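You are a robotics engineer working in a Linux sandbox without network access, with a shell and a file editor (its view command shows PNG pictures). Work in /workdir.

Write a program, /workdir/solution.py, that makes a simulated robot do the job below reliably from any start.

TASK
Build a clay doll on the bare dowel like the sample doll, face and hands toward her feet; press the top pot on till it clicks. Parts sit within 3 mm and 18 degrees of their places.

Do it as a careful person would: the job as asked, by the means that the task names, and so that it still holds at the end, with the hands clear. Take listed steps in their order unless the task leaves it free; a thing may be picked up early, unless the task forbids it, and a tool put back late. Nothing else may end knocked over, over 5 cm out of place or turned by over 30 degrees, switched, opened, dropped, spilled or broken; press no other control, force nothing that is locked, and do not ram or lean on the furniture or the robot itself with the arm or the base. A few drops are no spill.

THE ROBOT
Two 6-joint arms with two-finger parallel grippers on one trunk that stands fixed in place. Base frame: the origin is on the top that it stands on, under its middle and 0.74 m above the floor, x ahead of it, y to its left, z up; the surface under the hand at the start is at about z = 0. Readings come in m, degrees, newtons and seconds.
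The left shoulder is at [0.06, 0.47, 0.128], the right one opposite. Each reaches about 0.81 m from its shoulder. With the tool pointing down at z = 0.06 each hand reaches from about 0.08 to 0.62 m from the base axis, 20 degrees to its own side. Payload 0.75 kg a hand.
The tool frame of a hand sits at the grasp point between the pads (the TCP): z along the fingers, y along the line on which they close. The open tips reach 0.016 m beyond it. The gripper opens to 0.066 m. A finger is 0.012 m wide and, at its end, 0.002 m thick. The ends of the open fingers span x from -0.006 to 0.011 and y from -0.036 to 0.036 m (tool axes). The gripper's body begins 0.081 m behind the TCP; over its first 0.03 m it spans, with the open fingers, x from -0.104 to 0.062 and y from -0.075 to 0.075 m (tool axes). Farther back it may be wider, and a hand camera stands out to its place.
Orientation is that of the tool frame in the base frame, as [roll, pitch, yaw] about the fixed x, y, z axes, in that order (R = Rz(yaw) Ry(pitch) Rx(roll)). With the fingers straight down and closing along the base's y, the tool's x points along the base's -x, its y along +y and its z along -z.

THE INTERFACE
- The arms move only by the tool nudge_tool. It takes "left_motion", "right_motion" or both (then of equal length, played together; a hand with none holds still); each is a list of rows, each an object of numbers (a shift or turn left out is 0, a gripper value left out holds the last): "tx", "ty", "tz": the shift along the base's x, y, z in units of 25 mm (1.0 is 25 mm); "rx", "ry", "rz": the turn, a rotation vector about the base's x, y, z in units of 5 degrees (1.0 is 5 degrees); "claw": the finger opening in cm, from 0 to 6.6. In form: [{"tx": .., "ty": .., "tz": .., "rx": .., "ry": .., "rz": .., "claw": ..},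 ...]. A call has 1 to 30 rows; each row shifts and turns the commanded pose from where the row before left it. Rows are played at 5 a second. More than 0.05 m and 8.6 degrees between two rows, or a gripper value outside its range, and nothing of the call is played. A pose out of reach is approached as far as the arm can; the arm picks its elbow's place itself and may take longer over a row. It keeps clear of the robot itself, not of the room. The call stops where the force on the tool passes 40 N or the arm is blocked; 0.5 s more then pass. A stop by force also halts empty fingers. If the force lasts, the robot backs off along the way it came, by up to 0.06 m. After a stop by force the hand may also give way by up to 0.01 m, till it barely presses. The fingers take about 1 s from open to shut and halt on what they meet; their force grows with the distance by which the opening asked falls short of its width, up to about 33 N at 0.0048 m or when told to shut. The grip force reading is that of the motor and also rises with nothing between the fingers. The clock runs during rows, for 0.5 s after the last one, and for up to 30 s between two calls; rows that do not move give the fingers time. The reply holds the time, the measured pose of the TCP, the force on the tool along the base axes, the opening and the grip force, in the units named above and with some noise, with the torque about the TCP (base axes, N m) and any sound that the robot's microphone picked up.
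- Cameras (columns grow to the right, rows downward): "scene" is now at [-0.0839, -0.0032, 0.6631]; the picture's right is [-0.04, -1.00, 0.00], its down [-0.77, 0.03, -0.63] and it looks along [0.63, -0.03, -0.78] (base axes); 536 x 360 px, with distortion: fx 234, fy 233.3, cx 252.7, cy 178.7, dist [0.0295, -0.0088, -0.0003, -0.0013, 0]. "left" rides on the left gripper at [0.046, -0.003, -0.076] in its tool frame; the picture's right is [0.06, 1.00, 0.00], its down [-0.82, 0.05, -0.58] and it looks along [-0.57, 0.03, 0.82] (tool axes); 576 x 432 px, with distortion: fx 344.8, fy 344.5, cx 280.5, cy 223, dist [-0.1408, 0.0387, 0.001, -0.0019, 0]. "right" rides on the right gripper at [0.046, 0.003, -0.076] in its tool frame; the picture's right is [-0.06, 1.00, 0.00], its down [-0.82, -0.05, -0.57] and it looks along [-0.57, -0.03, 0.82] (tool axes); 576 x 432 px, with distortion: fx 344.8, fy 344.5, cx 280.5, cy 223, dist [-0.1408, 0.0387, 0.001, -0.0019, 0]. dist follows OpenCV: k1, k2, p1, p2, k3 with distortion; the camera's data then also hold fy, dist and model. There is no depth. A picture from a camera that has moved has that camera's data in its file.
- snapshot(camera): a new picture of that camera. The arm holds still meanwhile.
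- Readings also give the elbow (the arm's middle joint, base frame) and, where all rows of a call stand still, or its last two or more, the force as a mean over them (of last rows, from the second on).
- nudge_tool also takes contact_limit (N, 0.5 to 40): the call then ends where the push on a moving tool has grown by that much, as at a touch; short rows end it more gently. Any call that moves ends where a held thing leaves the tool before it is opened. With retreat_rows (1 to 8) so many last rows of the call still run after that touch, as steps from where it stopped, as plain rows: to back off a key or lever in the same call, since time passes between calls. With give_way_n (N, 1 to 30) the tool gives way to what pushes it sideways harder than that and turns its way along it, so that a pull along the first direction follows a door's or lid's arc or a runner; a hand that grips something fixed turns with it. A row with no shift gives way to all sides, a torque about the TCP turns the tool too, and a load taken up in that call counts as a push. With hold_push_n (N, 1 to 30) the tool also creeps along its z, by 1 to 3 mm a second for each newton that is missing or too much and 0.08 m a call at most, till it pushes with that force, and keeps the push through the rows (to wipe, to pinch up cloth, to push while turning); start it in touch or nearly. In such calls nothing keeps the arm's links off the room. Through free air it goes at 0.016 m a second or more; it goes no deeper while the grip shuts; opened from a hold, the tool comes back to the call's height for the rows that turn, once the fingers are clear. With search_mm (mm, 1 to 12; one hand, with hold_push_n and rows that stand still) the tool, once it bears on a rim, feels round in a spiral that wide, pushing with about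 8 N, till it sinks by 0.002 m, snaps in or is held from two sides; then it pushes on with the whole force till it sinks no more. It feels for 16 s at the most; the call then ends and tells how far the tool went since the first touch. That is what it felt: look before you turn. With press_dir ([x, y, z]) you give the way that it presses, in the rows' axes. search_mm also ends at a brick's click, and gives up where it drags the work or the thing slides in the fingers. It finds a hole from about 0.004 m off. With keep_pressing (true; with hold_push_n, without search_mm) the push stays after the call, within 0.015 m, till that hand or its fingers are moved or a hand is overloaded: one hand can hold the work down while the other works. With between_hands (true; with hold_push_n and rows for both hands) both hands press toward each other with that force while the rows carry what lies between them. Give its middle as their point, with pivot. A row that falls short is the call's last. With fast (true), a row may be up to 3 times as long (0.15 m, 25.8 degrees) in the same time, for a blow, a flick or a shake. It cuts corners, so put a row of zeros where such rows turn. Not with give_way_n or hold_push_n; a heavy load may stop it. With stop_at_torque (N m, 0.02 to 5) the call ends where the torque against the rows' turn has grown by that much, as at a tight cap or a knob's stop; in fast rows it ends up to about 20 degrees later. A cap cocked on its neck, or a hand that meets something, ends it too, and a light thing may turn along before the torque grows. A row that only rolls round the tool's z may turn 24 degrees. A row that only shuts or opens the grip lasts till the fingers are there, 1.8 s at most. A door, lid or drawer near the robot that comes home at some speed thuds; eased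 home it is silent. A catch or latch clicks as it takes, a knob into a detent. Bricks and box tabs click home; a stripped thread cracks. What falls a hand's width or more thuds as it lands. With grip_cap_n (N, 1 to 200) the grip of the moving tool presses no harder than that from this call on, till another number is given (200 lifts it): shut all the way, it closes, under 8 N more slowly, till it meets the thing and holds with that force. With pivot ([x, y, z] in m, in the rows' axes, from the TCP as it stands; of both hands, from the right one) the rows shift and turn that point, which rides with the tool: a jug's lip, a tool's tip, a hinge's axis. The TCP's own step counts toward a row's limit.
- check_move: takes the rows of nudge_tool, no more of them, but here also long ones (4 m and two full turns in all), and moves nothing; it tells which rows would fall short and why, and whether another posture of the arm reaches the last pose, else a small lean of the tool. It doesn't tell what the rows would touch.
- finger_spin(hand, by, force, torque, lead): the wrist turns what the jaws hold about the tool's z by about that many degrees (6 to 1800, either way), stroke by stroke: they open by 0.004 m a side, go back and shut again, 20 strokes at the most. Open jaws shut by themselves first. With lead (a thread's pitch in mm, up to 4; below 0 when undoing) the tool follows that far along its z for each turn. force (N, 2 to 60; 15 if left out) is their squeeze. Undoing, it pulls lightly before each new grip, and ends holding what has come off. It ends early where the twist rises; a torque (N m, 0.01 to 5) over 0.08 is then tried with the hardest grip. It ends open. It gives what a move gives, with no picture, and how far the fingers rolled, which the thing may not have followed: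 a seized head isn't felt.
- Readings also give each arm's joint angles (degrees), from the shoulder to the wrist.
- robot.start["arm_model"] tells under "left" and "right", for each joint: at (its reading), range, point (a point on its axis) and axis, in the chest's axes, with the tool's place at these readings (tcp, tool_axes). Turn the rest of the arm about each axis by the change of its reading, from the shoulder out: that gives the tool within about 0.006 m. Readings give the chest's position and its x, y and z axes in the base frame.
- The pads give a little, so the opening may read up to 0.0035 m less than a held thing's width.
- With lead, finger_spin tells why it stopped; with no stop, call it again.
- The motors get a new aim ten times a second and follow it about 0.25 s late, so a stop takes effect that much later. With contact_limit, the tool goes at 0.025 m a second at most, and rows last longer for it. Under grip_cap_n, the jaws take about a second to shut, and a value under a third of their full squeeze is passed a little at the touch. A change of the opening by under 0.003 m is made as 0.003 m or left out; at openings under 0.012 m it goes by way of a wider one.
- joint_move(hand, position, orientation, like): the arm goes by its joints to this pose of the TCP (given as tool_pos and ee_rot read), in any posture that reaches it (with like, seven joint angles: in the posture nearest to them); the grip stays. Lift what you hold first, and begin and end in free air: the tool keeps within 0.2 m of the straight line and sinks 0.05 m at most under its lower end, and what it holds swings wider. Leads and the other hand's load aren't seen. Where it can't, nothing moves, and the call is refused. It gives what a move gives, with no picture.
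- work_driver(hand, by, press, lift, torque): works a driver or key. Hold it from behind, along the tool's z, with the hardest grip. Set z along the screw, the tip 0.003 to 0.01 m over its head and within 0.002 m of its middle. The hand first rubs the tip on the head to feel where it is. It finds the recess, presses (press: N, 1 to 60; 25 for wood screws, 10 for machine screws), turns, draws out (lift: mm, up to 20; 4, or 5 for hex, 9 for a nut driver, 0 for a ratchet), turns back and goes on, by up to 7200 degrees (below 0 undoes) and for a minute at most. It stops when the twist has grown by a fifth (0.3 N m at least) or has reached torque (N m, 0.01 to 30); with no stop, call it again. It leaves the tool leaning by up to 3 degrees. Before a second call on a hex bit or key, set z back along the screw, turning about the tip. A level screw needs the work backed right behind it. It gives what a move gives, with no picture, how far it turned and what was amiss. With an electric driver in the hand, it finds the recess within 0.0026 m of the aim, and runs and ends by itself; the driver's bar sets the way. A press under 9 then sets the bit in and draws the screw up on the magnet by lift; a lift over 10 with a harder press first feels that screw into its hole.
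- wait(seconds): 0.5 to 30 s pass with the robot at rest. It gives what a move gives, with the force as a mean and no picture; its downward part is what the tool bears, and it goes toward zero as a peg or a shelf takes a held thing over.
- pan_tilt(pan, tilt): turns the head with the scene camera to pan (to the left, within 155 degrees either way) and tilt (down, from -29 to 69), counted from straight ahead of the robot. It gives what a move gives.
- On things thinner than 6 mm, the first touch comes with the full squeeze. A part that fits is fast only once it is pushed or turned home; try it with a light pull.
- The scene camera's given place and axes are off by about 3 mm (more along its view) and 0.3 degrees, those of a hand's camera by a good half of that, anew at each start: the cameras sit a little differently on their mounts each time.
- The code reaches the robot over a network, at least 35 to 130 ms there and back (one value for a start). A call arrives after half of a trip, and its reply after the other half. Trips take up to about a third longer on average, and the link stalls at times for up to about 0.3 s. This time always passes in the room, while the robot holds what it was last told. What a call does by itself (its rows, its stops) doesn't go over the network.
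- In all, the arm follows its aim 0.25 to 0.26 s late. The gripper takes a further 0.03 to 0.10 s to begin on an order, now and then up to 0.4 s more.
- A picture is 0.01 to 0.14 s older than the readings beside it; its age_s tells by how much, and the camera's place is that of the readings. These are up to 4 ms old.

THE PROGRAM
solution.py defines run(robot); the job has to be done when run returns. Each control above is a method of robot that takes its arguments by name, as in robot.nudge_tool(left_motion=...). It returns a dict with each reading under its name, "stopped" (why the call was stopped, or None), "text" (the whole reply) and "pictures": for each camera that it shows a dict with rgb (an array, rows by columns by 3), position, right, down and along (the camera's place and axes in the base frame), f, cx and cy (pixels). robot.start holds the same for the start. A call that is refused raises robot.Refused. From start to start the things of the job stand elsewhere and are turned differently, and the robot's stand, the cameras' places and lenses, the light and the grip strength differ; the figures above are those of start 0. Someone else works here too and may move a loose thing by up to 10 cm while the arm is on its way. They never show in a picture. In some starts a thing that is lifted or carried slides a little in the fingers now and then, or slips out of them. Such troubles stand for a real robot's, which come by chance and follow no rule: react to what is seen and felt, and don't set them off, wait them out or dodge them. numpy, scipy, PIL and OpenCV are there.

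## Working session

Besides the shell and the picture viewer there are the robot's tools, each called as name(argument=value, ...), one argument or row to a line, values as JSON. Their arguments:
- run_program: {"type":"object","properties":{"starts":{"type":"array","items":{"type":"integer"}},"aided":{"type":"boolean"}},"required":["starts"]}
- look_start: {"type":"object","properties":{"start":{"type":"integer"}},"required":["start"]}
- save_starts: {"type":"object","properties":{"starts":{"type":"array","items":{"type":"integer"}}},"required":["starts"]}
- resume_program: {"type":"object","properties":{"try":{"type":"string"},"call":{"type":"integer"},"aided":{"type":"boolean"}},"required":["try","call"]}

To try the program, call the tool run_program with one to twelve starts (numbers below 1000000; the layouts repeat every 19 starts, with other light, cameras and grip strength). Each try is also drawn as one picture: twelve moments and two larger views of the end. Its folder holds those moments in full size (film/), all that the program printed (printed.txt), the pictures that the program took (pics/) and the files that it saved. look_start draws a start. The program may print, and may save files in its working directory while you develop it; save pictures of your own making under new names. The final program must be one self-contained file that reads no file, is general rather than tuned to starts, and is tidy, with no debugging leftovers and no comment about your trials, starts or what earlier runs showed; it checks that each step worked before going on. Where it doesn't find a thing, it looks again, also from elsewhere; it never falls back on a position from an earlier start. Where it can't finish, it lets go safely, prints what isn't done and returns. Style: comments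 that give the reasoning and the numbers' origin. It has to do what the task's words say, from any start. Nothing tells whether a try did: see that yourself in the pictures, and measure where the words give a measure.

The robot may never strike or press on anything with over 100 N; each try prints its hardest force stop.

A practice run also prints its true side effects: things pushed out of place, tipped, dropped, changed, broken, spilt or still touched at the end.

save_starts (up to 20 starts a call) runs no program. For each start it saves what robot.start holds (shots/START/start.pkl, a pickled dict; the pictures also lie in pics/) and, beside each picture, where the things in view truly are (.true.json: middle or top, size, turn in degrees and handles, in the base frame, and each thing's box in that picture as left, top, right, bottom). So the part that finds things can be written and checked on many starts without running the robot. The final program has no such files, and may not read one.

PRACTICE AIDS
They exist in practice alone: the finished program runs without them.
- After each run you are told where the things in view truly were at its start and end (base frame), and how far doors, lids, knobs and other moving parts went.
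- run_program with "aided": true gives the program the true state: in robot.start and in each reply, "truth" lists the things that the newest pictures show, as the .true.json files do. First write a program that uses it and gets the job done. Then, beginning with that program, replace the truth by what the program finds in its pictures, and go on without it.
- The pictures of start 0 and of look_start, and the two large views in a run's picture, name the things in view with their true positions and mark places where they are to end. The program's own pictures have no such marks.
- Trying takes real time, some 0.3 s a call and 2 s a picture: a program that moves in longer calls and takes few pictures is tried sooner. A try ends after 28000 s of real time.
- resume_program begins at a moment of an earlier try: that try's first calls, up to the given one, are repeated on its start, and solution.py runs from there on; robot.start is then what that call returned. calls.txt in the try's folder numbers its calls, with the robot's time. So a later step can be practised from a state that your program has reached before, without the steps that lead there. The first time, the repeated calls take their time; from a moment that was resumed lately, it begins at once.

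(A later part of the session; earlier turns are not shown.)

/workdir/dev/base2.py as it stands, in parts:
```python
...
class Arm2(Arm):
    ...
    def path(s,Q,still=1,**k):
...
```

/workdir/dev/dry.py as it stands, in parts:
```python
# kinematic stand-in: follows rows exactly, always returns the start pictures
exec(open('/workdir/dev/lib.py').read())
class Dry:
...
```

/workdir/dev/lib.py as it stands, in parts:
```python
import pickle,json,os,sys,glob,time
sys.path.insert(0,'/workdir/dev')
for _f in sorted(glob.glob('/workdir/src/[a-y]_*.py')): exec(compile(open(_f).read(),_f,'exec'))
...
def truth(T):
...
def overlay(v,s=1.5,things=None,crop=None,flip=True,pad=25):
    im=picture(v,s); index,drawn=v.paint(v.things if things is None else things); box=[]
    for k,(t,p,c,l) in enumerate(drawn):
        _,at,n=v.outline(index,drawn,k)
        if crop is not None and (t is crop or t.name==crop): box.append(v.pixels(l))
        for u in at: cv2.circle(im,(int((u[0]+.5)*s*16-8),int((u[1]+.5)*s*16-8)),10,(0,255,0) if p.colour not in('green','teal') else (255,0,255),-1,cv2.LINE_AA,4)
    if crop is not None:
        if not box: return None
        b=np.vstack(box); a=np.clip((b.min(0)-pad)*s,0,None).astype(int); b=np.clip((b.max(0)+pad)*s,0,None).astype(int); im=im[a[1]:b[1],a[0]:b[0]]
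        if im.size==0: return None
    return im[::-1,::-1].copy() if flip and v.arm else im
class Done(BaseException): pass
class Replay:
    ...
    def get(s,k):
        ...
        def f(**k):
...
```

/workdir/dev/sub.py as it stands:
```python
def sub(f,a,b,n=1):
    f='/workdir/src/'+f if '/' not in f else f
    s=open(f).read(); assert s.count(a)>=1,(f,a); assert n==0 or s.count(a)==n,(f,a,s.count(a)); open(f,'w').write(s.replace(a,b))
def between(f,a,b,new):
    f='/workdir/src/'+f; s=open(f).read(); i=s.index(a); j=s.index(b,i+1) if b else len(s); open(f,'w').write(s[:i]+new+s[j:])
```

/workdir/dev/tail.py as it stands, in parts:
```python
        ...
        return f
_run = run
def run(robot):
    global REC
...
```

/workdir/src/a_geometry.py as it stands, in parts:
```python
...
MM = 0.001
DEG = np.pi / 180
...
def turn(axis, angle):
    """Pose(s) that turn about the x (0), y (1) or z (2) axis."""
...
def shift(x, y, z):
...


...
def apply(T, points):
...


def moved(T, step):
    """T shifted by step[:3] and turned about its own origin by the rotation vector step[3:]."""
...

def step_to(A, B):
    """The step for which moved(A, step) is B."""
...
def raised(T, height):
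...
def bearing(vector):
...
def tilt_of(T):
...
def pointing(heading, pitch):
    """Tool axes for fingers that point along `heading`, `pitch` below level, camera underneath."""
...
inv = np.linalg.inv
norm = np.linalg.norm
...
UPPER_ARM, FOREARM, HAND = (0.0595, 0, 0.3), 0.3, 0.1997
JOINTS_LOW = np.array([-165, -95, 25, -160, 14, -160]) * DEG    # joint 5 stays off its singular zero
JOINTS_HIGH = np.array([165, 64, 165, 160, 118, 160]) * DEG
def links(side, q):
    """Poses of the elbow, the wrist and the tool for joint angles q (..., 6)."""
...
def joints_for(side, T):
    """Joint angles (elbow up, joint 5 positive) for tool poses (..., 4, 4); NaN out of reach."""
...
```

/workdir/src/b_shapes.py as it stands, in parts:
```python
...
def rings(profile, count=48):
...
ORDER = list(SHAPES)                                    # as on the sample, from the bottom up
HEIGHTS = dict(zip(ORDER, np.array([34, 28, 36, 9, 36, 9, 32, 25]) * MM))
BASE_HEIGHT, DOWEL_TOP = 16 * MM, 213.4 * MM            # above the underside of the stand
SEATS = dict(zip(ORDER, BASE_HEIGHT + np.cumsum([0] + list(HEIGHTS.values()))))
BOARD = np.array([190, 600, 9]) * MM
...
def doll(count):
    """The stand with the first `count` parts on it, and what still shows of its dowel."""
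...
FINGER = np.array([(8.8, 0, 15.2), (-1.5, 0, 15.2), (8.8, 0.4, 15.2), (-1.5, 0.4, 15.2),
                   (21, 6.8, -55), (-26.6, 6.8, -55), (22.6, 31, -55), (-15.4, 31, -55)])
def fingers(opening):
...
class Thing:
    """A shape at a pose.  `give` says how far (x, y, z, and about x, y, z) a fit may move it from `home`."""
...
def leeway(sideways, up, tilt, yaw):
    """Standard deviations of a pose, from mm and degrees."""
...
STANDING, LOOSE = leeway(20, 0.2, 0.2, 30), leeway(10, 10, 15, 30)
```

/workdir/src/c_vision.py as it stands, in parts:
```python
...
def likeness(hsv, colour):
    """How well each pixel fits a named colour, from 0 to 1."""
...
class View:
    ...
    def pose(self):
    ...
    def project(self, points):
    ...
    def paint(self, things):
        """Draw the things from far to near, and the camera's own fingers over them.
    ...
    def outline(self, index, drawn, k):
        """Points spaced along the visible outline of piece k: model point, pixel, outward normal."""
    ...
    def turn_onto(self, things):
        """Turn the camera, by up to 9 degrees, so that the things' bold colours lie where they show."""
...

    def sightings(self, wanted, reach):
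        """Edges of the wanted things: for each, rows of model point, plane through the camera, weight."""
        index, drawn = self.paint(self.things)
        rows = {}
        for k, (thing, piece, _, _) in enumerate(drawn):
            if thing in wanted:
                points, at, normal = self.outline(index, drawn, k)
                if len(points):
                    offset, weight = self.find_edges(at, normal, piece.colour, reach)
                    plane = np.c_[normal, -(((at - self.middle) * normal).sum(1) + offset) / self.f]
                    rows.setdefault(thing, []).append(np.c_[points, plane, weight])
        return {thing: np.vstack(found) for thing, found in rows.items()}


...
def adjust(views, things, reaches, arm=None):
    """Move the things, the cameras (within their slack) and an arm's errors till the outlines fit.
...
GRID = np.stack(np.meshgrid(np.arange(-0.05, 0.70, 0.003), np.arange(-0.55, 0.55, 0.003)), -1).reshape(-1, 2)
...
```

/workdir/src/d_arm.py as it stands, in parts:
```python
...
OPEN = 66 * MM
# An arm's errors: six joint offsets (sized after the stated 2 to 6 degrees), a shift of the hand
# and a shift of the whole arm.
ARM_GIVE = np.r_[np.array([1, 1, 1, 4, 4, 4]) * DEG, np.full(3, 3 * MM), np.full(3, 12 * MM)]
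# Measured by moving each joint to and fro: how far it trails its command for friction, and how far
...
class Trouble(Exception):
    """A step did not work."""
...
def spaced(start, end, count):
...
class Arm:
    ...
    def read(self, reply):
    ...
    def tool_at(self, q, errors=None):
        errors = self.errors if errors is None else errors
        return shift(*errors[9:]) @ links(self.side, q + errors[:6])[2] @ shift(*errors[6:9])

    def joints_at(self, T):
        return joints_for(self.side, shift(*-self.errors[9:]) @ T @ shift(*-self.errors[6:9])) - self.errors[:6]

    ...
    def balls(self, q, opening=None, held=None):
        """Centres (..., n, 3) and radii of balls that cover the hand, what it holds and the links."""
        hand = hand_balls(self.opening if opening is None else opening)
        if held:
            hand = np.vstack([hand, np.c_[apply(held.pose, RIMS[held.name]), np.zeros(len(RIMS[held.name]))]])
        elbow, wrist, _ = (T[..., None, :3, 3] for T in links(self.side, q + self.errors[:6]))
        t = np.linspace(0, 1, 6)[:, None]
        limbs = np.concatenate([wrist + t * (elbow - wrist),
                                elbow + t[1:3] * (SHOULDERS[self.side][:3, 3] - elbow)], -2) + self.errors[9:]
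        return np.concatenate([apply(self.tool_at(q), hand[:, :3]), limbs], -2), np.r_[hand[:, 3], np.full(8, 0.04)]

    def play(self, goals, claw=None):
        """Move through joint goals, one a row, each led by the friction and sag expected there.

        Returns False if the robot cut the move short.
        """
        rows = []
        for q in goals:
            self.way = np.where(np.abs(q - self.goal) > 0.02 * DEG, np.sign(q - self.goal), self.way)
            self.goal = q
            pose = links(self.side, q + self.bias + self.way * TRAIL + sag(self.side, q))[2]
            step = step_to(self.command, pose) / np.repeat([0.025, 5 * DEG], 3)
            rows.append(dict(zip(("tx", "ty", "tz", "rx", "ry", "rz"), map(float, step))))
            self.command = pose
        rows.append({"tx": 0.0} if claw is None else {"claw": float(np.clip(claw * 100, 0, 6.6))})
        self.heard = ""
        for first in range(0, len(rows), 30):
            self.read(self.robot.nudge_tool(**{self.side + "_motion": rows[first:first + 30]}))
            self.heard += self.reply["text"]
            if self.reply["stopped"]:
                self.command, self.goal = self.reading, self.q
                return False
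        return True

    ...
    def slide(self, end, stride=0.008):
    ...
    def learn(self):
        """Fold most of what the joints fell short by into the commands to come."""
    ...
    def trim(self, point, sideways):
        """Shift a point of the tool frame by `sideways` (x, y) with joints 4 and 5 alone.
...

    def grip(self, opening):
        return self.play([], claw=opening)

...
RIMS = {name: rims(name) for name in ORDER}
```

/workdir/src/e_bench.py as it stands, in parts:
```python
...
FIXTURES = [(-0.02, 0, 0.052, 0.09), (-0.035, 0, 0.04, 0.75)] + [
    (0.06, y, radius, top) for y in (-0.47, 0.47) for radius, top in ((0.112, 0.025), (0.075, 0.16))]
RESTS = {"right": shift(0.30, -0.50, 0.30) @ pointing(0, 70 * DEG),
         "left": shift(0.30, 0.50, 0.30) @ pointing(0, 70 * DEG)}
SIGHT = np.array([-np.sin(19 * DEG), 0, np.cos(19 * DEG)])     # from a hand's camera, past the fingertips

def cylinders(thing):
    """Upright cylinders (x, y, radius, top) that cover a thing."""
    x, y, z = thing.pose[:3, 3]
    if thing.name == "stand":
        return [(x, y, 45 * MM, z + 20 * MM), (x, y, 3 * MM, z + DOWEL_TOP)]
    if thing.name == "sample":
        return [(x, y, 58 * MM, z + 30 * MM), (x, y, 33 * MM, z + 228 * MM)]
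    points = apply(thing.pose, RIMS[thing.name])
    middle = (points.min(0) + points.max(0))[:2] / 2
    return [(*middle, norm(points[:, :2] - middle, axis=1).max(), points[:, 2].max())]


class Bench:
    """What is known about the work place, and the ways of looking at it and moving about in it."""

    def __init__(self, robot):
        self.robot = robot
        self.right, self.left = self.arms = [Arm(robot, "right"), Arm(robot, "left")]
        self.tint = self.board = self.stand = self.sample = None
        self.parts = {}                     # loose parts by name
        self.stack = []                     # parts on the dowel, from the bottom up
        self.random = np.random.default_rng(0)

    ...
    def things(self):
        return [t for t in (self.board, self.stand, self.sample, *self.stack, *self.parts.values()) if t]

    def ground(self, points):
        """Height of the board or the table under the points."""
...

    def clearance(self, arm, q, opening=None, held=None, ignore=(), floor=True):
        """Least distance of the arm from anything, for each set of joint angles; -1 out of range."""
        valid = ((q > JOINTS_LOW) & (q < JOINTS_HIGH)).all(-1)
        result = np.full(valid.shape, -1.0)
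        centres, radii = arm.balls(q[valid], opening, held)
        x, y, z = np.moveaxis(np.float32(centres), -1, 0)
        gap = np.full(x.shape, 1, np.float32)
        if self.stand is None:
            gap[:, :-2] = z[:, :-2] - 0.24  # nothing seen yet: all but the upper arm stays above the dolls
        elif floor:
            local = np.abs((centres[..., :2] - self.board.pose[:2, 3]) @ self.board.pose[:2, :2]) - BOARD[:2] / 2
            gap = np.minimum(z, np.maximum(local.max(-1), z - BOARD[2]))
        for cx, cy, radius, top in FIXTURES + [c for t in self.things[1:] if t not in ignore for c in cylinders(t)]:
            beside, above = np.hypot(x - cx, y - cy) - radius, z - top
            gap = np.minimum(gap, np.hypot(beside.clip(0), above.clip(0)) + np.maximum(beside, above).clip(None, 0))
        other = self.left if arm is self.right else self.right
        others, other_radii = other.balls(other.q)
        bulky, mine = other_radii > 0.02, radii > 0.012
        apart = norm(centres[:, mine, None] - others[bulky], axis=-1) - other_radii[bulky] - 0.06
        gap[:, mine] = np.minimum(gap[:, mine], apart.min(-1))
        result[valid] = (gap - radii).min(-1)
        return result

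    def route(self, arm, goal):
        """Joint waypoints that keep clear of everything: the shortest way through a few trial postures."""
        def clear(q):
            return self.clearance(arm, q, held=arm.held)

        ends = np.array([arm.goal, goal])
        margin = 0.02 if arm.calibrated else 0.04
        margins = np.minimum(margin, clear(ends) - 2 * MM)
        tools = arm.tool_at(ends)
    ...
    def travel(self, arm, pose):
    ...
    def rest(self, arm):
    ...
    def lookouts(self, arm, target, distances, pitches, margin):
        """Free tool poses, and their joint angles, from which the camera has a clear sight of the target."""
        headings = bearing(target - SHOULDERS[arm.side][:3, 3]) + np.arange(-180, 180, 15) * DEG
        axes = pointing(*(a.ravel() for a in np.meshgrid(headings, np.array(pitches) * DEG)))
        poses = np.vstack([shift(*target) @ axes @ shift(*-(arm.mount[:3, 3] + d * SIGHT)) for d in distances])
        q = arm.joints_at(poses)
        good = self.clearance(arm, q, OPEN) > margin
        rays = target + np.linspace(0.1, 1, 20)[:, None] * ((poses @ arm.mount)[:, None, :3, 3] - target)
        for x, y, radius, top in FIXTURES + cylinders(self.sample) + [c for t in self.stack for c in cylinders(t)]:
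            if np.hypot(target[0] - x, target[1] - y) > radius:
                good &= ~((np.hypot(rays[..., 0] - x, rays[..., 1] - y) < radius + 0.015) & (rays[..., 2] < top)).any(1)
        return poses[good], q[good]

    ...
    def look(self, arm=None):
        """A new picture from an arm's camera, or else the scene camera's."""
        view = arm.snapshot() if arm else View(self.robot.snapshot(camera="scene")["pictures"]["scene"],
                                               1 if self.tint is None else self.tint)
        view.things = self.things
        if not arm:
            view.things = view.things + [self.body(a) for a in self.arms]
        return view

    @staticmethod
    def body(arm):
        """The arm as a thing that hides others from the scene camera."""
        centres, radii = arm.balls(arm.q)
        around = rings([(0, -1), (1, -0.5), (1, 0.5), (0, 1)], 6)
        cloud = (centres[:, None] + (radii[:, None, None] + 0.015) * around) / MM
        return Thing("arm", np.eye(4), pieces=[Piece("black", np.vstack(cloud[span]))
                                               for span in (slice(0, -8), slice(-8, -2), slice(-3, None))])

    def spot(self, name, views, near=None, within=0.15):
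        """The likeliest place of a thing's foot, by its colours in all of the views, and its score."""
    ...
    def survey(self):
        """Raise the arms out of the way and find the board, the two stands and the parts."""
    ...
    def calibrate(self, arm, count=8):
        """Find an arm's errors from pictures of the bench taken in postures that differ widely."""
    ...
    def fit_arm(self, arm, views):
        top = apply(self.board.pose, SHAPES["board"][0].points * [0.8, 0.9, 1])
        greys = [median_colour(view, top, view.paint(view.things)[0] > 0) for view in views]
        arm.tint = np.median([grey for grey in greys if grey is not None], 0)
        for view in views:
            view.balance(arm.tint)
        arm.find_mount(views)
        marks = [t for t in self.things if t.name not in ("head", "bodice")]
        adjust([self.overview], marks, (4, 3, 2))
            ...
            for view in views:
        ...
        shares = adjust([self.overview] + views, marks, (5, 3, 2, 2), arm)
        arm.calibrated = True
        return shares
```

```bash
cd /workdir && cat > /tmp/e.py <<'E'
import sys; sys.path.insert(0,'/workdir/dev')
from sub import *
sub('d_arm.py','''# An arm's errors: six joint offsets (sized after the stated 2 to 6 degrees), a shift of the hand
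# and a shift of the whole arm.
ARM_GIVE = np.r_[np.array([1, 1, 1, 4, 4, 4]) * DEG, np.full(3, 3 * MM), np.full(3, 12 * MM)]''','''# An arm's errors: six joint offsets (sized after the stated 2 to 6 degrees), a small shift and turn
# of the hand, and a shift of the whole arm.
ARM_GIVE = np.r_[np.array([1, 1, 1, 4, 4, 4]) * DEG, leeway(3, 3, 0.25, 0.01), np.full(3, 12 * MM)]''')
sub('d_arm.py','return shift(*errors[9:]) @ links(self.side, q + errors[:6])[2] @ shift(*errors[6:9])','return shift(*errors[12:]) @ links(self.side, q + errors[:6])[2] @ moved(np.eye(4), errors[6:12])')
sub('d_arm.py','return joints_for(self.side, shift(*-self.errors[9:]) @ T @ shift(*-self.errors[6:9])) - self.errors[:6]','''nominal = shift(*-self.errors[12:]) @ T @ inv(moved(np.eye(4), self.errors[6:12]))
        return joints_for(self.side, nominal) - self.errors[:6]''')
between('d_arm.py','        elbow, wrist, _ = (T[..., None','    def play','''        elbow, wrist, _ = links(self.side, q + self.errors[:6])
        limbs = np.concatenate([apply(wrist, spaced((0, 0, 0), (0, 0, -FOREARM), 6)),
                                apply(elbow, spaced((-UPPER_ARM[0], 0, 0), np.negative(UPPER_ARM), 6)[:3])], -2)
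        centres = np.concatenate([apply(self.tool_at(q), hand[:, :3]), limbs + self.errors[12:]], -2)
        return centres, np.r_[hand[:, 3], np.full(9, 0.04)]

''')
sub('d_arm.py','''    def grip(self, opening):''','''    def creep(self, end, stride=0.003):
        """Move slowly to a pose, and learn on the way what it takes to get there to a millimetre."""
        self.learn()
        if not self.slide(end, stride):
            raise Trouble(f"the {self.side} arm was stopped: {self.reply['stopped']}")

    def centre(self, point, place):
        """Bring a point of the tool frame over a place; returns how far off it still is."""
        for _ in range(4):
            off = place[:2] - (self.tool @ np.r_[point, 1])[:2]
            if not 0.3 * MM < norm(off) < 4 * MM:
                break
            self.trim(point, off)
            self.play([self.goal])
        return norm(place[:2] - (self.tool @ np.r_[point, 1])[:2])

    def grip(self, opening):''')
sub('e_bench.py','slice(0, -8), slice(-8, -2), slice(-3, None)','slice(0, -9), slice(-9, -3), slice(-4, None)')
between('e_bench.py','def cylinders','class Bench','''def cylinders(thing, stacked=0):
    """Upright cylinders (x, y, radius, top) that cover a thing; `stacked` parts are on the stand."""
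    x, y, z = thing.pose[:3, 3]
    if thing.name == "stand":
        feet = thing.pose @ [36 * MM, 0, 21 * MM, 1]
        return [(x, y, 45 * MM, z + BASE_HEIGHT), (*feet[:2], 13 * MM, feet[2]), (x, y, 3 * MM, z + DOWEL_TOP)] + [
            (x, y, norm(RIMS[name][:, :2], axis=1).max(), z + SEATS[name] + HEIGHTS[name]) for name in ORDER[:stacked]]
    if thing.name == "sample":              # a card leans on its base
        return [(x, y, 58 * MM, z + 32 * MM), (x, y, 33 * MM, z + 228 * MM)]
    points = apply(thing.pose, RIMS[thing.name])
    middle = (points.min(0) + points.max(0))[:2] / 2
    return [(*middle, norm(points[:, :2] - middle, axis=1).max(), points[:, 2].max())]


''')
sub('e_bench.py','''        self.stack = []                     # parts on the dowel, from the bottom up''','''        self.stacked = 0                    # how many parts are on the dowel''')
sub('e_bench.py','self.sample, *self.stack, *self.parts','self.sample, *self.parts')
between('e_bench.py','    def clearance','    def route','''    def obstacles(self, ignore=None):
        return FIXTURES + [c for t in self.things[1:] if t is not ignore for c in cylinders(t, self.stacked)]

    def clearance(self, arm, q, opening=None, held=None, ignore=None, close=False):
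        """Least distance of the arm from anything, for each set of joint angles; -1 out of range.

        In `close` work the fingers are placed by sight, and a millimetre above what a part rests on
        is as good as a centimetre elsewhere.
        """
        valid = ((q > JOINTS_LOW) & (q < JOINTS_HIGH)).all(-1)
        result = np.full(valid.shape, -1.0)
        centres, radii = arm.balls(q[valid], opening, held)
        x, y, z = np.moveaxis(np.float32(centres), -1, 0)
        worth = np.where((radii == 0) & close, 15, 1)
        if self.stand is None:              # nothing seen yet: all but the upper arm stays above the dolls
            gap = np.where(np.arange(len(radii)) < len(radii) - 3, z - 0.24, 1)
        else:
            local = np.abs((centres[..., :2] - self.board.pose[:2, 3]) @ self.board.pose[:2, :2]) - BOARD[:2] / 2
            gap = np.minimum(z * worth, np.maximum(local.max(-1), (z - BOARD[2]) * worth))
        gap = np.minimum(gap, WALL - y)
        for cx, cy, radius, top in self.obstacles(ignore):
            beside, above = np.hypot(x - cx, y - cy) - radius, z - top
            if self.stand and (cx, cy) == tuple(self.stand.pose[:2, 3]):
                above = above * worth
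            gap = np.minimum(gap, np.hypot(beside.clip(0), above.clip(0)) + np.maximum(beside, above).clip(None, 0))
        other = self.left if arm is self.right else self.right
        others, other_radii = other.balls(other.q)
        bulky, mine = other_radii > 0.02, radii > 0.012
        apart = norm(centres[:, mine, None] - others[bulky], axis=-1) - other_radii[bulky] - 0.06
        gap[:, mine] = np.minimum(gap[:, mine], apart.min(-1))
        result[valid] = (gap - radii).min(-1)
        return result

''')
sub('e_bench.py','RESTS = {','''WALL = 0.64                                 # a wall stands just beyond the left arm's plate
RESTS = {''')
sub('e_bench.py','''FIXTURES + cylinders(self.sample) + [c for t in self.stack for c in cylinders(t)]:
            if np.hypot(target[0] - x, target[1] - y) > radius:''','''FIXTURES + cylinders(self.sample) + cylinders(self.stand, self.stacked)[3:]:
            if np.hypot(target[0] - x, target[1] - y) > radius:''')
sub('e_bench.py','''        if not arm:
            view.things = view.things + [self.body(a) for a in self.arms]
''','''        if not arm:
            view.things = view.things + [self.body(a) for a in self.arms]
            if self.overview:
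                view.slack = self.overview.slack
''')
sub('e_bench.py','self.tint = self.board = self.stand = self.sample = None\n        self.parts','self.tint = self.board = self.stand = self.sample = self.overview = None\n        self.parts')
between('e_bench.py','        marks = [t for t','        arm.calibrated = True','''        marks = [t for t in self.things if t.name not in FACING]
        if self.right.calibrated:           # the second arm joins the first one's frame
            marks, views_too = [t for t in marks if t.name not in ORDER], []
            for thing in marks:
                thing.home, thing.give = thing.pose, leeway(0.5, 0.2, 0.05, 1)
        else:
            views_too = [self.overview]
            adjust(views_too, marks, (4, 3, 2))
        for reaches in ((20, 14), (14, 10, 7)):
            for view in views:
                view.slack = np.zeros(6)
                view.turn_onto(self.things)
            adjust(views_too + views, marks, reaches, arm)
        shares = adjust(views_too + views, marks, (5, 3, 2, 2), arm)
''')
sub('b_shapes.py','HEIGHTS = dict(','''FACING = ("bodice", "head")                             # the others are round
HEIGHTS = dict(''')
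sub('c_vision.py','''    def sightings(self''','''    def in_hand(self, held):
        """The same picture described in the tool frame, with a held thing before it."""
        view = copy(self)
        view.arm, view.told, view.things = None, self.arm.mount, [held, self.hand]
        view.slack, view.give = np.zeros(6), np.full(6, 1e-6)
        return view

    def sightings(self''')
sub('/workdir/dev/lib.py','if flip and v.arm else im','if flip and v.hand else im')
E
python3 /tmp/e.py
cat > src/f_find.py <<'E'


# ------------------------------------------------------------------------------ finding parts

def attitudes(name):
    """The ways in which a part may lie, each with a factor that favours the likelier ones."""
    def turns(count):
        return turn(2, np.arange(count) * 2 * np.pi / count)

    spins = turns(18 if name in FACING else 1)
    ways = [(T, 1.0) for T in spins]
    ways += [(H @ turn(1, 17 * DEG) @ inv(H) @ T, 0.97) for H in turns(6) for T in spins[::2]]      # on the board's edge
    ways += [(H @ turn(1, np.pi / 2) @ T, 0.95) for H in turns(15) for T in spins[::3]]
    if HEIGHTS[name] > 10 * MM:             # the flat rings are the same either way up
        ways += [(turn(1, np.pi) @ T, 0.93) for T in spins[::2]]
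    return ways


class Swatch:
    """How well the pixels of a view fit the colours of one kind of thing."""

    def __init__(self, view, thing):
        self.view = view
        self.colours = sorted({piece.colour for piece in thing.pieces})
        own = apply(inv(view.pose), thing.centre[None])[0]
        self.pixel = own[2] / view.f
        nearer = [t for t in view.things if t.name not in ("board", "fingers", thing.name)
                  and norm(t.pose[:2, 3] - view.pose[:2, 3]) < norm(thing.centre[:2] - view.pose[:2, 3])]
        shows = view.inside & (view.paint(nearer)[0] < 0)
        self.maps = np.dstack([(likeness(view.hsv, colour) - 0.35) * shows for colour in self.colours])

    def agreement(self, thing, offsets):
        """Area on which the thing's colours are borne out, less that on which they are not, for each offset."""
        index, drawn = self.view.paint([thing])
        layer = np.array([self.colours.index(p.colour) if t is thing else -1 for t, p, _, _ in drawn] + [-1])
        stride = max(1, round(1.2 * MM / self.pixel))
        layers = layer[index[::stride, ::stride]]
        v, u = np.nonzero(layers >= 0)
        moves = self.view.project(thing.centre + offsets) - self.view.project(thing.centre[None])
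        uv = np.clip(np.round(np.c_[u, v] * stride + moves[:, None]), 0, self.view.size - 1).astype(int)
        return self.maps[uv[..., 1], uv[..., 0], layers[v, u]].sum(1) * (stride * self.pixel) ** 2


def best_fit(views, trials, offsets, reaches):
    """Of many trial poses (thing, factor), the one that fits the views best once it is refined.

    Returns it with the share of its outline that was found.
    """
    swatches = [Swatch(view, trials[0][0]) for view in views]
    merits = []
    for thing, factor in trials:
        scores = sum(swatch.agreement(thing, offsets) for swatch in swatches)
        thing.pose = thing.home = shift(*offsets[scores.argmax()]) @ thing.pose
        merits.append(scores.max() * factor)
    results = []
    for k in np.argsort(merits)[::-1][:5]:
        thing, factor = trials[k]
        for view in views:
            view.things = [t for t in view.things if t.name != thing.name] + [thing]
            view.slack = np.zeros(6)
        share = adjust(views, [thing], reaches)[thing]
        area = sum(swatch.agreement(thing, np.zeros((1, 3)))[0] for swatch in swatches)
        results.append((max(area, 0) * factor * (1 + share), share, k))
    merit, share, k = max(results)
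    return trials[k][0], share if merit > 0 else 0


def lattice(reach, step, axes):
    """Offsets on a square grid in the plane of two axes."""
    steps = np.arange(-reach, reach + step / 2, step)
    offsets = np.zeros((len(steps) ** 2, 3))
    offsets[:, axes] = np.stack(np.meshgrid(steps, steps), -1).reshape(-1, 2)
    return offsets


class Finder(Bench):
    """Finds out exactly how the parts lie, on the bench and in the hand."""

    def refresh(self):
        """Follow up, in a scene picture, things that are plainly no longer where they were."""
        view = self.look()
        for thing in [self.stand, *self.parts.values()]:
            if self.spot(thing.name, [view], thing.centre, 0.02)[1] < 0.15:
                foot, score = self.spot(thing.name, [view], thing.centre, 0.13)
                if score > 0.3:
                    thing.pose = thing.home = shift(*foot) @ turn(2, bearing(thing.pose[:, 0]))

    def search(self, name):
        """Look for a part all over the bench: with the scene camera, then from above with each hand's."""
        self.parts.pop(name, None)
        for arm in self.arms:
            self.rest(arm)
        foot, score = self.spot(name, [self.look()])
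        for arm, x, y in ((self.right, 0.35, -0.25), (self.right, 0.1, -0.25), (self.right, 0.4, 0),
                          (self.left, 0.35, 0.25), (self.left, 0.1, 0.25)):
            if score > 0.25:
                break
            views = self.inspect(arm, np.array([x, y, 0]), (0.32, 0.4), 1)
            foot, score = self.spot(name, views) if views else (foot, 0)
        if score <= 0.25:
            raise Trouble(f"the {name} was not found")
        self.parts[name] = Thing(name, shift(*foot))

    def inspect(self, arm, target, distances, count):
        """Up to `count` pictures of a place, from the nearest postures that differ by 30 degrees in their sight."""
        self.engage(arm)
        poses, q = self.lookouts(arm, target, distances, (55, 70, 85, 100), 0.025)
        sights = poses[:, :3, :3] @ SIGHT
        views, open_to_try = [], np.ones(len(q), bool)
        while len(views) < count and open_to_try.any():
            effort = norm((q - arm.goal) * [1, 1, 1, 0.6, 0.6, 0.4], axis=1)
            k = np.flatnonzero(open_to_try)[effort[open_to_try].argmin()]
            open_to_try &= sights @ sights[k] < np.cos(30 * DEG)
            self.travel(arm, poses[k])
            views.append(self.look(arm))
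        return views

    def engage(self, arm):
        """Get the other arm out of the way and this one ready."""
        self.rest(self.left if arm is self.right else self.right)
        if not arm.calibrated:
            self.calibrate(arm)
        if not arm.held and arm.opening < OPEN - 2 * MM:
            arm.grip(OPEN)

    def locate(self, name):
        """Measure the pose of a loose part from two close pictures."""
        for _ in range(4):
            if name not in self.parts:
                self.search(name)
            aim = self.parts[name].centre
            views = self.inspect(self.right, aim, (0.17, 0.23), 2)
            if len(views) < 2:
                views = self.inspect(self.left, aim, (0.17, 0.23), 2) or views
            foot, score = self.spot(name, views, aim, 0.13)
            if score < 0.2:
                del self.parts[name]
            elif norm(foot[:2] - aim[:2]) > 0.035:
                self.parts[name] = Thing(name, shift(*foot))
            elif self.pose_part(name, views, foot):
                return self.parts[name]
            else:
                del self.parts[name]
        raise Trouble(f"the {name} could not be made out")

    def pose_part(self, name, views, foot):
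        trials = []
        for T, factor in attitudes(name):
            points = apply(T, RIMS[name])
            middle = np.r_[T[:2, 2] * HEIGHTS[name] / 2, points[:, 2].min()]
            trials.append((Thing(name, shift(*foot - middle) @ T, LOOSE), factor))
        part, share = best_fit(views, trials, lattice(9 * MM, 1.5 * MM, [0, 1]), (10, 7, 5, 3, 2))
        if tilt_of(part.pose) < 5 * DEG:    # it stands flat
            part.pose = part.home = shift(*part.pose[:3, 3]) @ turn(2, bearing(part.pose[:, 0]))
            part.give = leeway(3, 3, 0.1, 10)
            share = adjust(views, [part], (3, 2))[part]
        self.parts[name] = part
        note("posed", name, part, share, views)
        return share > 0.4

    def measure_held(self, arm, view):
        """Update the pose of the held part in the tool frame; it may have slid in the fingers."""
        held = arm.held
        give = np.array([3 * MM, 1 * MM, 3 * MM, 4 * DEG, 8 * DEG, 4 * DEG])
        held.home, held.give, close = held.pose, give, view.in_hand(held)
        share = adjust([close], [held], (16, 10, 6, 4, 2, 2))[held]
        if share < 0.5:
            about = shift(*(held.home[:3, 3] + held.home[:3, 2] * GRIPS[held.name][0] * MM))
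            trials = [(Thing(held.name, about @ turn(1, angle) @ inv(about) @ held.home, give), 1)
                      for angle in np.arange(-40, 41, 8) * DEG]
            other, other_share = best_fit([close], trials, lattice(12 * MM, 1.5 * MM, [0, 2]), (16, 10, 6, 4, 2, 2))
            if other_share > share:
                held.pose, share = other.pose, other_share
        note("held", held.name, held, share, [view.in_hand(held)], arm)
        if share < 0.3:
            raise Trouble(f"the {held.name} is not in the hand as it should be")
E
cat > src/g_plan.py <<'E'


# ----------------------------------------------------------------------------- planning grips
# The fingers close across a part's axis, so that they centre it.  For each part, in mm and degrees:
# the height of the grip (where the part is widest), how far beyond the TCP the pads meet it (low
# grips need the very tips), its width, and the best pitch of the hand.  The pitch is a trade: the
# housing on top of the hand has to pass the dowel, the camera underneath has to clear the table.
GRIPS = {"skirt": (10, 9, 57, 36), "frill": (6, 11, 49, 37), "bodice": (20, 5, 47, 48), "necklace": (5, 11, 24, 55),
         "head": (18.4, 6, 39.5, 50), "pad": (5, 11, 30, 55), "large pot": (13.4, 7, 42.5, 50),
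         "small pot": (10, 9, 29.5, 60)}
PITCHES = np.array([32, 35, 38, 41, 45, 50, 55, 60, 66, 73, 81, 90]) * DEG
AZIMUTHS = np.arange(-180, 180, 10) * DEG
# The bodice is held across its shoulders; the fingers have to pass the head's bun.
SKEW = {"bodice": 1 * DEG, "head": 41 * DEG}
BACK_OFF = shift(0, 0, -45 * MM)            # the hand comes and goes along its fingers
LIFT, HOVER = 25 * MM, 28 * MM
ENOUGH, AMPLE = 5 * MM, 22 * MM             # clearances


def opening_for(name):
    return min(OPEN, (GRIPS[name][2] + 20) * MM)


def grasps(name):
    """Tool poses in the part's frame, by pitch and azimuth."""
    height, depth = np.array(GRIPS[name][:2]) * MM
    azimuths = AZIMUTHS[np.abs(np.sin(AZIMUTHS)) <= np.sin(SKEW.get(name, np.pi / 2))]
    pinch = np.array([3.3 * MM, 0, depth])
    x, _, z = FINGER[0] * MM - pinch        # the fingers' lowest corner stays 1.5 mm above the part's underside
    return np.array([shift(0, 0, max(height, 1.5 * MM + z * np.sin(pitch) + x * np.cos(pitch)))
                     @ pointing(azimuths, np.full(len(azimuths), pitch)) @ shift(*-pinch) for pitch in PITCHES])


class Planner(Finder):
    """Chooses grips that work both where a part is taken and where it has to go."""

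    def room(self, arm, poses, name, ignore=None):
        """The least clearance over the first axis of `poses`; 10 degrees to a joint's limit count as 2 cm."""
        result = np.full(poses.shape[1:-2], AMPLE)
        for q in arm.joints_at(poses):
            free = result > 0
            spare = ENOUGH + 0.1 * np.nan_to_num(np.minimum(q - JOINTS_LOW, JOINTS_HIGH - q)[free].min(-1))
            gap = self.clearance(arm, q[free], opening_for(name), ignore=ignore, close=True)
            result[free] = np.min([result[free], spare, gap], 0)
        return result

    def room_on_bench(self, arm, tools, part):
        way = np.array([tools, tools @ BACK_OFF, raised(tools, LIFT), tools @ shift(0, 0, -20 * MM)])
        return self.room(arm, way, part.name, part)

    def room_on_dowel(self, arm, grips, name):
        heights = np.linspace(SEATS[name], DOWEL_TOP + HOVER, 6)
        way = [raised(self.stand.pose, height) @ grips for height in heights]
        return self.room(arm, np.array(way + [way[0] @ BACK_OFF]), name)

    def final_grasps(self, arm, name):
        """The grasps of a part, each with the room that it leaves on the way down the dowel."""
        grips = grasps(name)
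        room = self.room_on_dowel(arm, grips, name)
        if name not in FACING:              # a round part may go on with any side to the front
            room = np.broadcast_to(room.max(1, keepdims=True), room.shape)
        liking = np.broadcast_to(-0.3 * MM * np.abs(PITCHES / DEG - GRIPS[name][3])[:, None], room.shape)
        usable = room > ENOUGH
        return grips[usable], room[usable], liking[usable]

    def best_final(self, arm, part, finals):
        """The best of the final grasps for a part as it lies, and its room (below ENOUGH: there is none)."""
        grips, room, liking = finals
        if not len(grips):
            return None, -1
        here = self.room_on_bench(arm, part.pose @ grips, part)
        both = np.minimum(here, room)
        best = np.where(both > ENOUGH, both + 0.2 * (here + room) + liking, -1).argmax()
        return grips[best], both[best]

    def heading_on_dowel(self, arm):
        """The turn of the held part about the dowel that leaves the hand most room, or None."""
        name, grip = arm.held.name, inv(arm.held.pose)
        yaws = np.array([0, -3, 3, -6, 6]) * DEG if name in FACING else AZIMUTHS
        room = self.room_on_dowel(arm, turn(2, yaws) @ grip, name)
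        if name in FACING:
            merit = np.minimum(room, 2 * ENOUGH) - 0.02 * np.abs(yaws)
        else:                               # among the roomy headings, the one with the wrist least twisted
            q = arm.joints_at(raised(self.stand.pose, DOWEL_TOP) @ turn(2, yaws) @ grip)
            merit = room - 0.004 * np.nan_to_num(np.abs(q[:, 3]) + np.abs(q[:, 4] - 55 * DEG))
        best = np.where(room > 0.6 * ENOUGH, merit, -1).argmax()
        return yaws[best] if room[best] > 0.6 * ENOUGH else None

    def staging(self, arm, part, grip, finals):
        """A free, flat place on which `arm` can stand the part so that the right arm has a final grasp."""
        places = GRID[::9][(np.abs(GRID[::9] - [0.3, -0.12]) < [0.2, 0.26]).all(1)]
        radius = norm(RIMS[part.name][:, :2], axis=1).max()
        flat = np.ptp(self.ground(places[:, None] + rings([(radius + 5 * MM, 0)], 8)[:, :2]), axis=1) == 0
        space = np.min([norm(places - [x, y], axis=1) - r - radius for x, y, r, _ in self.obstacles(part)], 0)
        merit = np.where(flat & (space > 0.015), np.minimum(space, 0.06) - 0.15 * norm(places - [0.3, -0.15], axis=1), -1)
        yaws, best = turn(2, AZIMUTHS[::2]), (ENOUGH, None)
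        for _ in range(25):
            if merit.max() == -1 or best[0] > 3 * ENOUGH:
                break
            place = places[merit.argmax()]
            merit[norm(places - place, axis=1) < 0.04] = -1
            poses = shift(*place, self.ground(place)) @ yaws
            room = self.room_on_bench(arm, poses @ grip, part)
            for k in np.argsort(-room)[:len(yaws) if part.name in FACING else 1]:
                if room[k] > best[0]:
                    then = self.room_on_bench(self.right, poses[k] @ finals[0], part).clip(None, finals[1])
                    both = min(room[k], then.max(initial=-1))
                    best = max(best, (both, poses[k]), key=lambda pair: pair[0])
        return best[1]

    def choose(self, part):
        """An arm and a grasp for a part: one that can go on to the dowel, or else one that can move it."""
        finals = self.final_grasps(self.right, part.name)
        grip, room = self.best_final(self.right, part, finals)
        if room > ENOUGH:
            return self.right, grip
        grips = grasps(part.name)
        steepness = np.broadcast_to(-0.01 * np.abs(PITCHES - 65 * DEG)[:, None], grips.shape[:2]).ravel()
        grips = grips.reshape(-1, 4, 4)
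        for arm in self.arms:
            room = self.room_on_bench(arm, part.pose @ grips, part)
            for k in np.argsort(-(room + steepness))[:40:3]:
                if room[k] > ENOUGH and self.staging(arm, part, grips[k], finals) is not None:
                    return arm, grips[k]
        raise Trouble(f"no way to grip the {part.name}")
E
cat > src/h_build.py <<'E'


# ---------------------------------------------------------------------------------- building

class Builder(Planner):
    """Takes the parts one by one and threads them on the dowel."""

    def pick(self, arm, part, grip):
        name = part.name
        if arm is not self.right or not arm.calibrated:
            self.engage(arm)
        arm.grip(opening_for(name))
        self.travel(arm, part.pose @ grip @ BACK_OFF)
        # A last look from where the hand now is takes out what is left of the arm's errors.
        view = self.look(arm)
        part.home, part.give = part.pose, leeway(3, 3, 0.1 if tilt_of(part.pose) < 1 * DEG else 2, 3)
        view.give = np.full(6, 1e-6)
        share = adjust([view], [part], (14, 8, 5, 3, 2))[part]
        note("near", name, part, share, [view])
        if share < 0.35:
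            raise Trouble(f"the {name} is no longer where it was")
        target = part.pose @ grip
        for short in (18 * MM, 5 * MM, 0):
            arm.creep(target @ shift(0, 0, -short), 0.004)
        arm.centre(np.zeros(3), target[:3, 3])
        note("at", name, step_to(target, arm.tool))
        arm.grip(0)
        note("gripped", name, arm.opening)
        if arm.opening < 0.55 * GRIPS[name][2] * MM:
            raise Trouble(f"the fingers missed the {name}")
        arm.held = Thing(name, inv(arm.tool) @ part.pose)
        del self.parts[name]
        arm.creep(raised(target, LIFT), 0.005)

    def let_go(self, arm):
        """Open the fingers and draw them back."""
        name, arm.held = arm.held.name, None
        arm.grip(opening_for(name))
        arm.slide(arm.tool_at(arm.goal) @ BACK_OFF, 0.006)

    def set_down(self, arm):
        held = arm.held
        place = self.staging(arm, held, inv(held.pose), self.final_grasps(self.right, held.name))
        if place is None:
            raise Trouble(f"no place to put the {held.name} down")
        self.travel(arm, raised(place, LIFT) @ inv(held.pose))
        self.measure_held(arm, self.look(arm))
        for height in (10 * MM, 3 * MM, -1.5 * MM):
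            arm.creep(raised(place, height) @ inv(held.pose))
        self.parts[held.name] = Thing(held.name, place)
        self.let_go(arm)

    def sight_dowel(self, arm, views):
        """Add a picture to `views`, and measure in them both the held part and the dowel."""
        view = self.look(arm)
        self.measure_held(arm, view)
        view.things = view.things + [Thing(arm.held.name, view.pose @ inv(arm.mount) @ arm.held.pose)]
        view.give = leeway(0.1, 0.1, 0.03, 0.03)
        views.append(view)
        self.stand.give = leeway(2, 2, 0.05, 0.5)
        share = adjust(views, [self.stand], (30, 15, 8, 4, 2, 2) if len(views) == 1 else (5, 3, 2))[self.stand]
        note("dowel", "stand", self.stand, share, [view])
        if share < 0.4:
            raise Trouble("the dowel is not where it was")

    def thread(self, arm, yaw):
        held, name = arm.held, arm.held.name

        def tool(height):
            return raised(self.stand.pose, height) @ turn(2, yaw) @ inv(held.pose)

        def height():
            return (arm.tool @ held.pose)[2, 3] - self.stand.pose[2, 3]

        self.travel(arm, tool(DOWEL_TOP + HOVER))
        self.stand.home, views = self.stand.pose, []
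        self.sight_dowel(arm, views)
        for above in (18 * MM, 11 * MM, 6 * MM):
            arm.creep(tool(DOWEL_TOP + above))
        line = tool(DOWEL_TOP)
        self.sight_dowel(arm, views)
        for above in (6 * MM, 2.5 * MM):
            arm.slide(raised(line, above), 0.002)
            off = arm.centre(held.pose[:3, 3], self.stand.pose[:3, 3])
            note("centred", name, off, height() - DOWEL_TOP, tilt_of(arm.tool @ held.pose) / DEG)
        arm.slide(raised(line, -9 * MM), 0.0015)
        note("entered", name, height() - DOWEL_TOP, (arm.tool @ held.pose - self.stand.pose)[:2, 3], arm.reply["text"][:0])
        self.measure_held(arm, self.look(arm))
        if height() > DOWEL_TOP - 4.5 * MM:
            raise Trouble(f"the {name} missed the dowel")
        stops = np.linspace(height(), SEATS[name] + 5 * MM, int((DOWEL_TOP - SEATS[name]) / 0.03) + 2)[1:]
        for stop in [*stops[stops < height()], SEATS[name] - 1 * MM]:
            arm.creep(tool(stop), 0.004)
            note("down", name, stop, height() - stop, (arm.tool @ held.pose - self.stand.pose)[:2, 3], tilt_of(arm.tool @ held.pose) / DEG)
            if height() > stop + 8 * MM:
                raise Trouble(f"the {name} is stuck on the dowel")
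        self.let_go(arm)
        self.stacked += 1
        self.stand.pieces = doll(self.stacked)
        view = self.look(arm)
        self.stand.home, self.stand.give = self.stand.pose, leeway(3, 1, 0.05, 1)
        share = adjust([view], [self.stand], (14, 8, 5, 3, 2))[self.stand]
        note("placed", "stand", self.stand, share, [view])

    def add(self, name):
        for _ in range(4):
            part = self.locate(name)
            arm, grip = self.choose(part)
            note("chose", name, arm.side, np.arcsin(-grip[2, 2]) / DEG, bearing((part.pose @ grip)[:, 2]) / DEG)
            self.pick(arm, part, grip)
            self.measure_held(arm, self.look(arm))
            yaw = self.heading_on_dowel(arm)
            if yaw is not None:
                note("heading", name, bearing((self.stand.pose @ turn(2, yaw) @ inv(arm.held.pose))[:, 2]) / DEG)
                return self.thread(arm, yaw)
            self.set_down(arm)
E
cat > src/z_run.py <<'E'


def run(robot):
    builder = Builder(robot)
    builder.survey()
    builder.calibrate(builder.right)
    for name in ORDER:
        builder.add(name)
    builder.rest(builder.right)
E
python3 - <<'E'
s=open('/workdir/dev/tail.py').read()
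s=s.replace('_run = run\n','''_TN = {'doll skirt':'skirt','doll frill':'frill','doll bodice':'bodice','doll necklace':'necklace','doll head':'head','pot pad':'pad','large water pot':'large pot','small water pot':'small pot','doll stand':'stand','sample doll':'sample'}
def _overlay(v, name, s=1.0):
    im = cv2.resize((255*np.clip(v.rgb[:,:,::-1]/2.2,0,1)**.8).astype('u1'),None,fx=s,fy=s,interpolation=cv2.INTER_CUBIC); index, drawn = v.paint(v.things)
    for k,(t,p,c,l) in enumerate(drawn):
        if t.name in ('board','arm'): continue
        for u in v.outline(index,drawn,k)[1]: cv2.circle(im,(int((u[0]+.5)*s*16-8),int((u[1]+.5)*s*16-8)),12,(0,255,0) if p.colour not in('green','teal') else (255,0,255),-1,cv2.LINE_AA,4)
    return im[::-1,::-1].copy() if v.hand else im
def _f(x):
    if isinstance(x, str): return x
    x = np.asarray(x, float)
    return '%.2f' % x if x.ndim == 0 else '[' + ' '.join('%.1f' % y for y in x) + ']'
def note(what, name, *a):
    k = len(REC.log) - 1; out = []
    if a and isinstance(a[0], Thing):
        t, share, views = a[:3]; arm = a[3] if len(a) > 3 else None
        P = arm.tool @ t.pose if arm else t.pose
        out = ['%.2f' % share, _f(P[:3, 3] / MM), 'tilt %.1f yaw %.0f' % (tilt_of(P) / DEG, bearing(P[:, 0]) / DEG), 'moved', _f(step_to(t.home, t.pose) / np.repeat([MM, DEG], 3))]
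        T = [x for n, x in REC.truth.items() if _TN.get(n) == name]
        if T: out += ['TRUE', _f(np.array(T[0]['centre']) / MM), 'tilt %d yaw %d' % (T[0]['tilt'], (T[0]['yaw'] + 90) % 360 - 180)]
        for i, v in enumerate(views):
            w = copy(v); w.things = [x for x in v.things if x.name != t.name] + [t]
            cv2.imwrite('n%03d_%s_%s%d.jpg' % (k, what, name.replace(' ', ''), i), _overlay(w, name))
    elif what == 'at': out = [_f(a[0] / np.repeat([MM, DEG], 3))]
    elif what in ('gripped', 'entered'): out = [_f(x if isinstance(x, str) else np.asarray(x) / MM) for x in a]
    elif what in ('centred', 'down'): out = [_f(np.asarray(x) / MM) for x in a[:-1]] + [_f(a[-1])]
    else: out = [_f(x) for x in a]
    with open('notes.txt', 'a') as f: f.write(' '.join([str(k), what, name] + out) + '\\n')
_run = run
''')
open('/workdir/dev/tail.py','w').write(s)
s=open('/workdir/dev/lib.py').read()
s+='''
def note(*a): pass
'''
open('/workdir/dev/lib.py','w').write(s)
E
dev/build.sh; cat dev/dry.py
```

```text
built
# kinematic stand-in: follows rows exactly, always returns the start pictures
exec(open('/workdir/dev/lib.py').read())
class Dry:
    def __init__(s,n): s.start=pickle.load(open(f'shots/{n}/start.pkl','rb')); s.d=dict(s.start); s.T={}; s.rows=0
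    def nudge_tool(s,**k):
        for side in ('left','right'):
            if side+'_motion' not in k: continue
            if side not in s.T: s.T[side]=Arm(s,side).command
            for r in k[side+'_motion']:
                st=np.array([r.get(a,0) for a in('tx','ty','tz','rx','ry','rz')])*np.repeat([.025,5*DEG],3); s.rows+=1
                assert norm(st[:3])<.05 and norm(st[3:])<8.6*DEG,st
                s.T[side]=moved(s.T[side],st)
            q=joints_for(side,s.T[side]); T=links(side,q-sag(side,q))[2]
            s.d[side+'_tool_pos']=T[:3,3]; s.d[side+'_ee_rot']=Rotation.from_matrix(T[:3,:3]).as_euler('xyz',degrees=True)
        return s.d
    def snapshot(s,camera): return s.start
    def pan_tilt(s,**k): return s.d
if __name__=='__main__':
  exec(open('dev/exp1.py').read())
  for n in map(int,sys.argv[1:]):
    r=Dry(n); t=time.time(); run(r); print(n,r.rows,time.time()-t)
```

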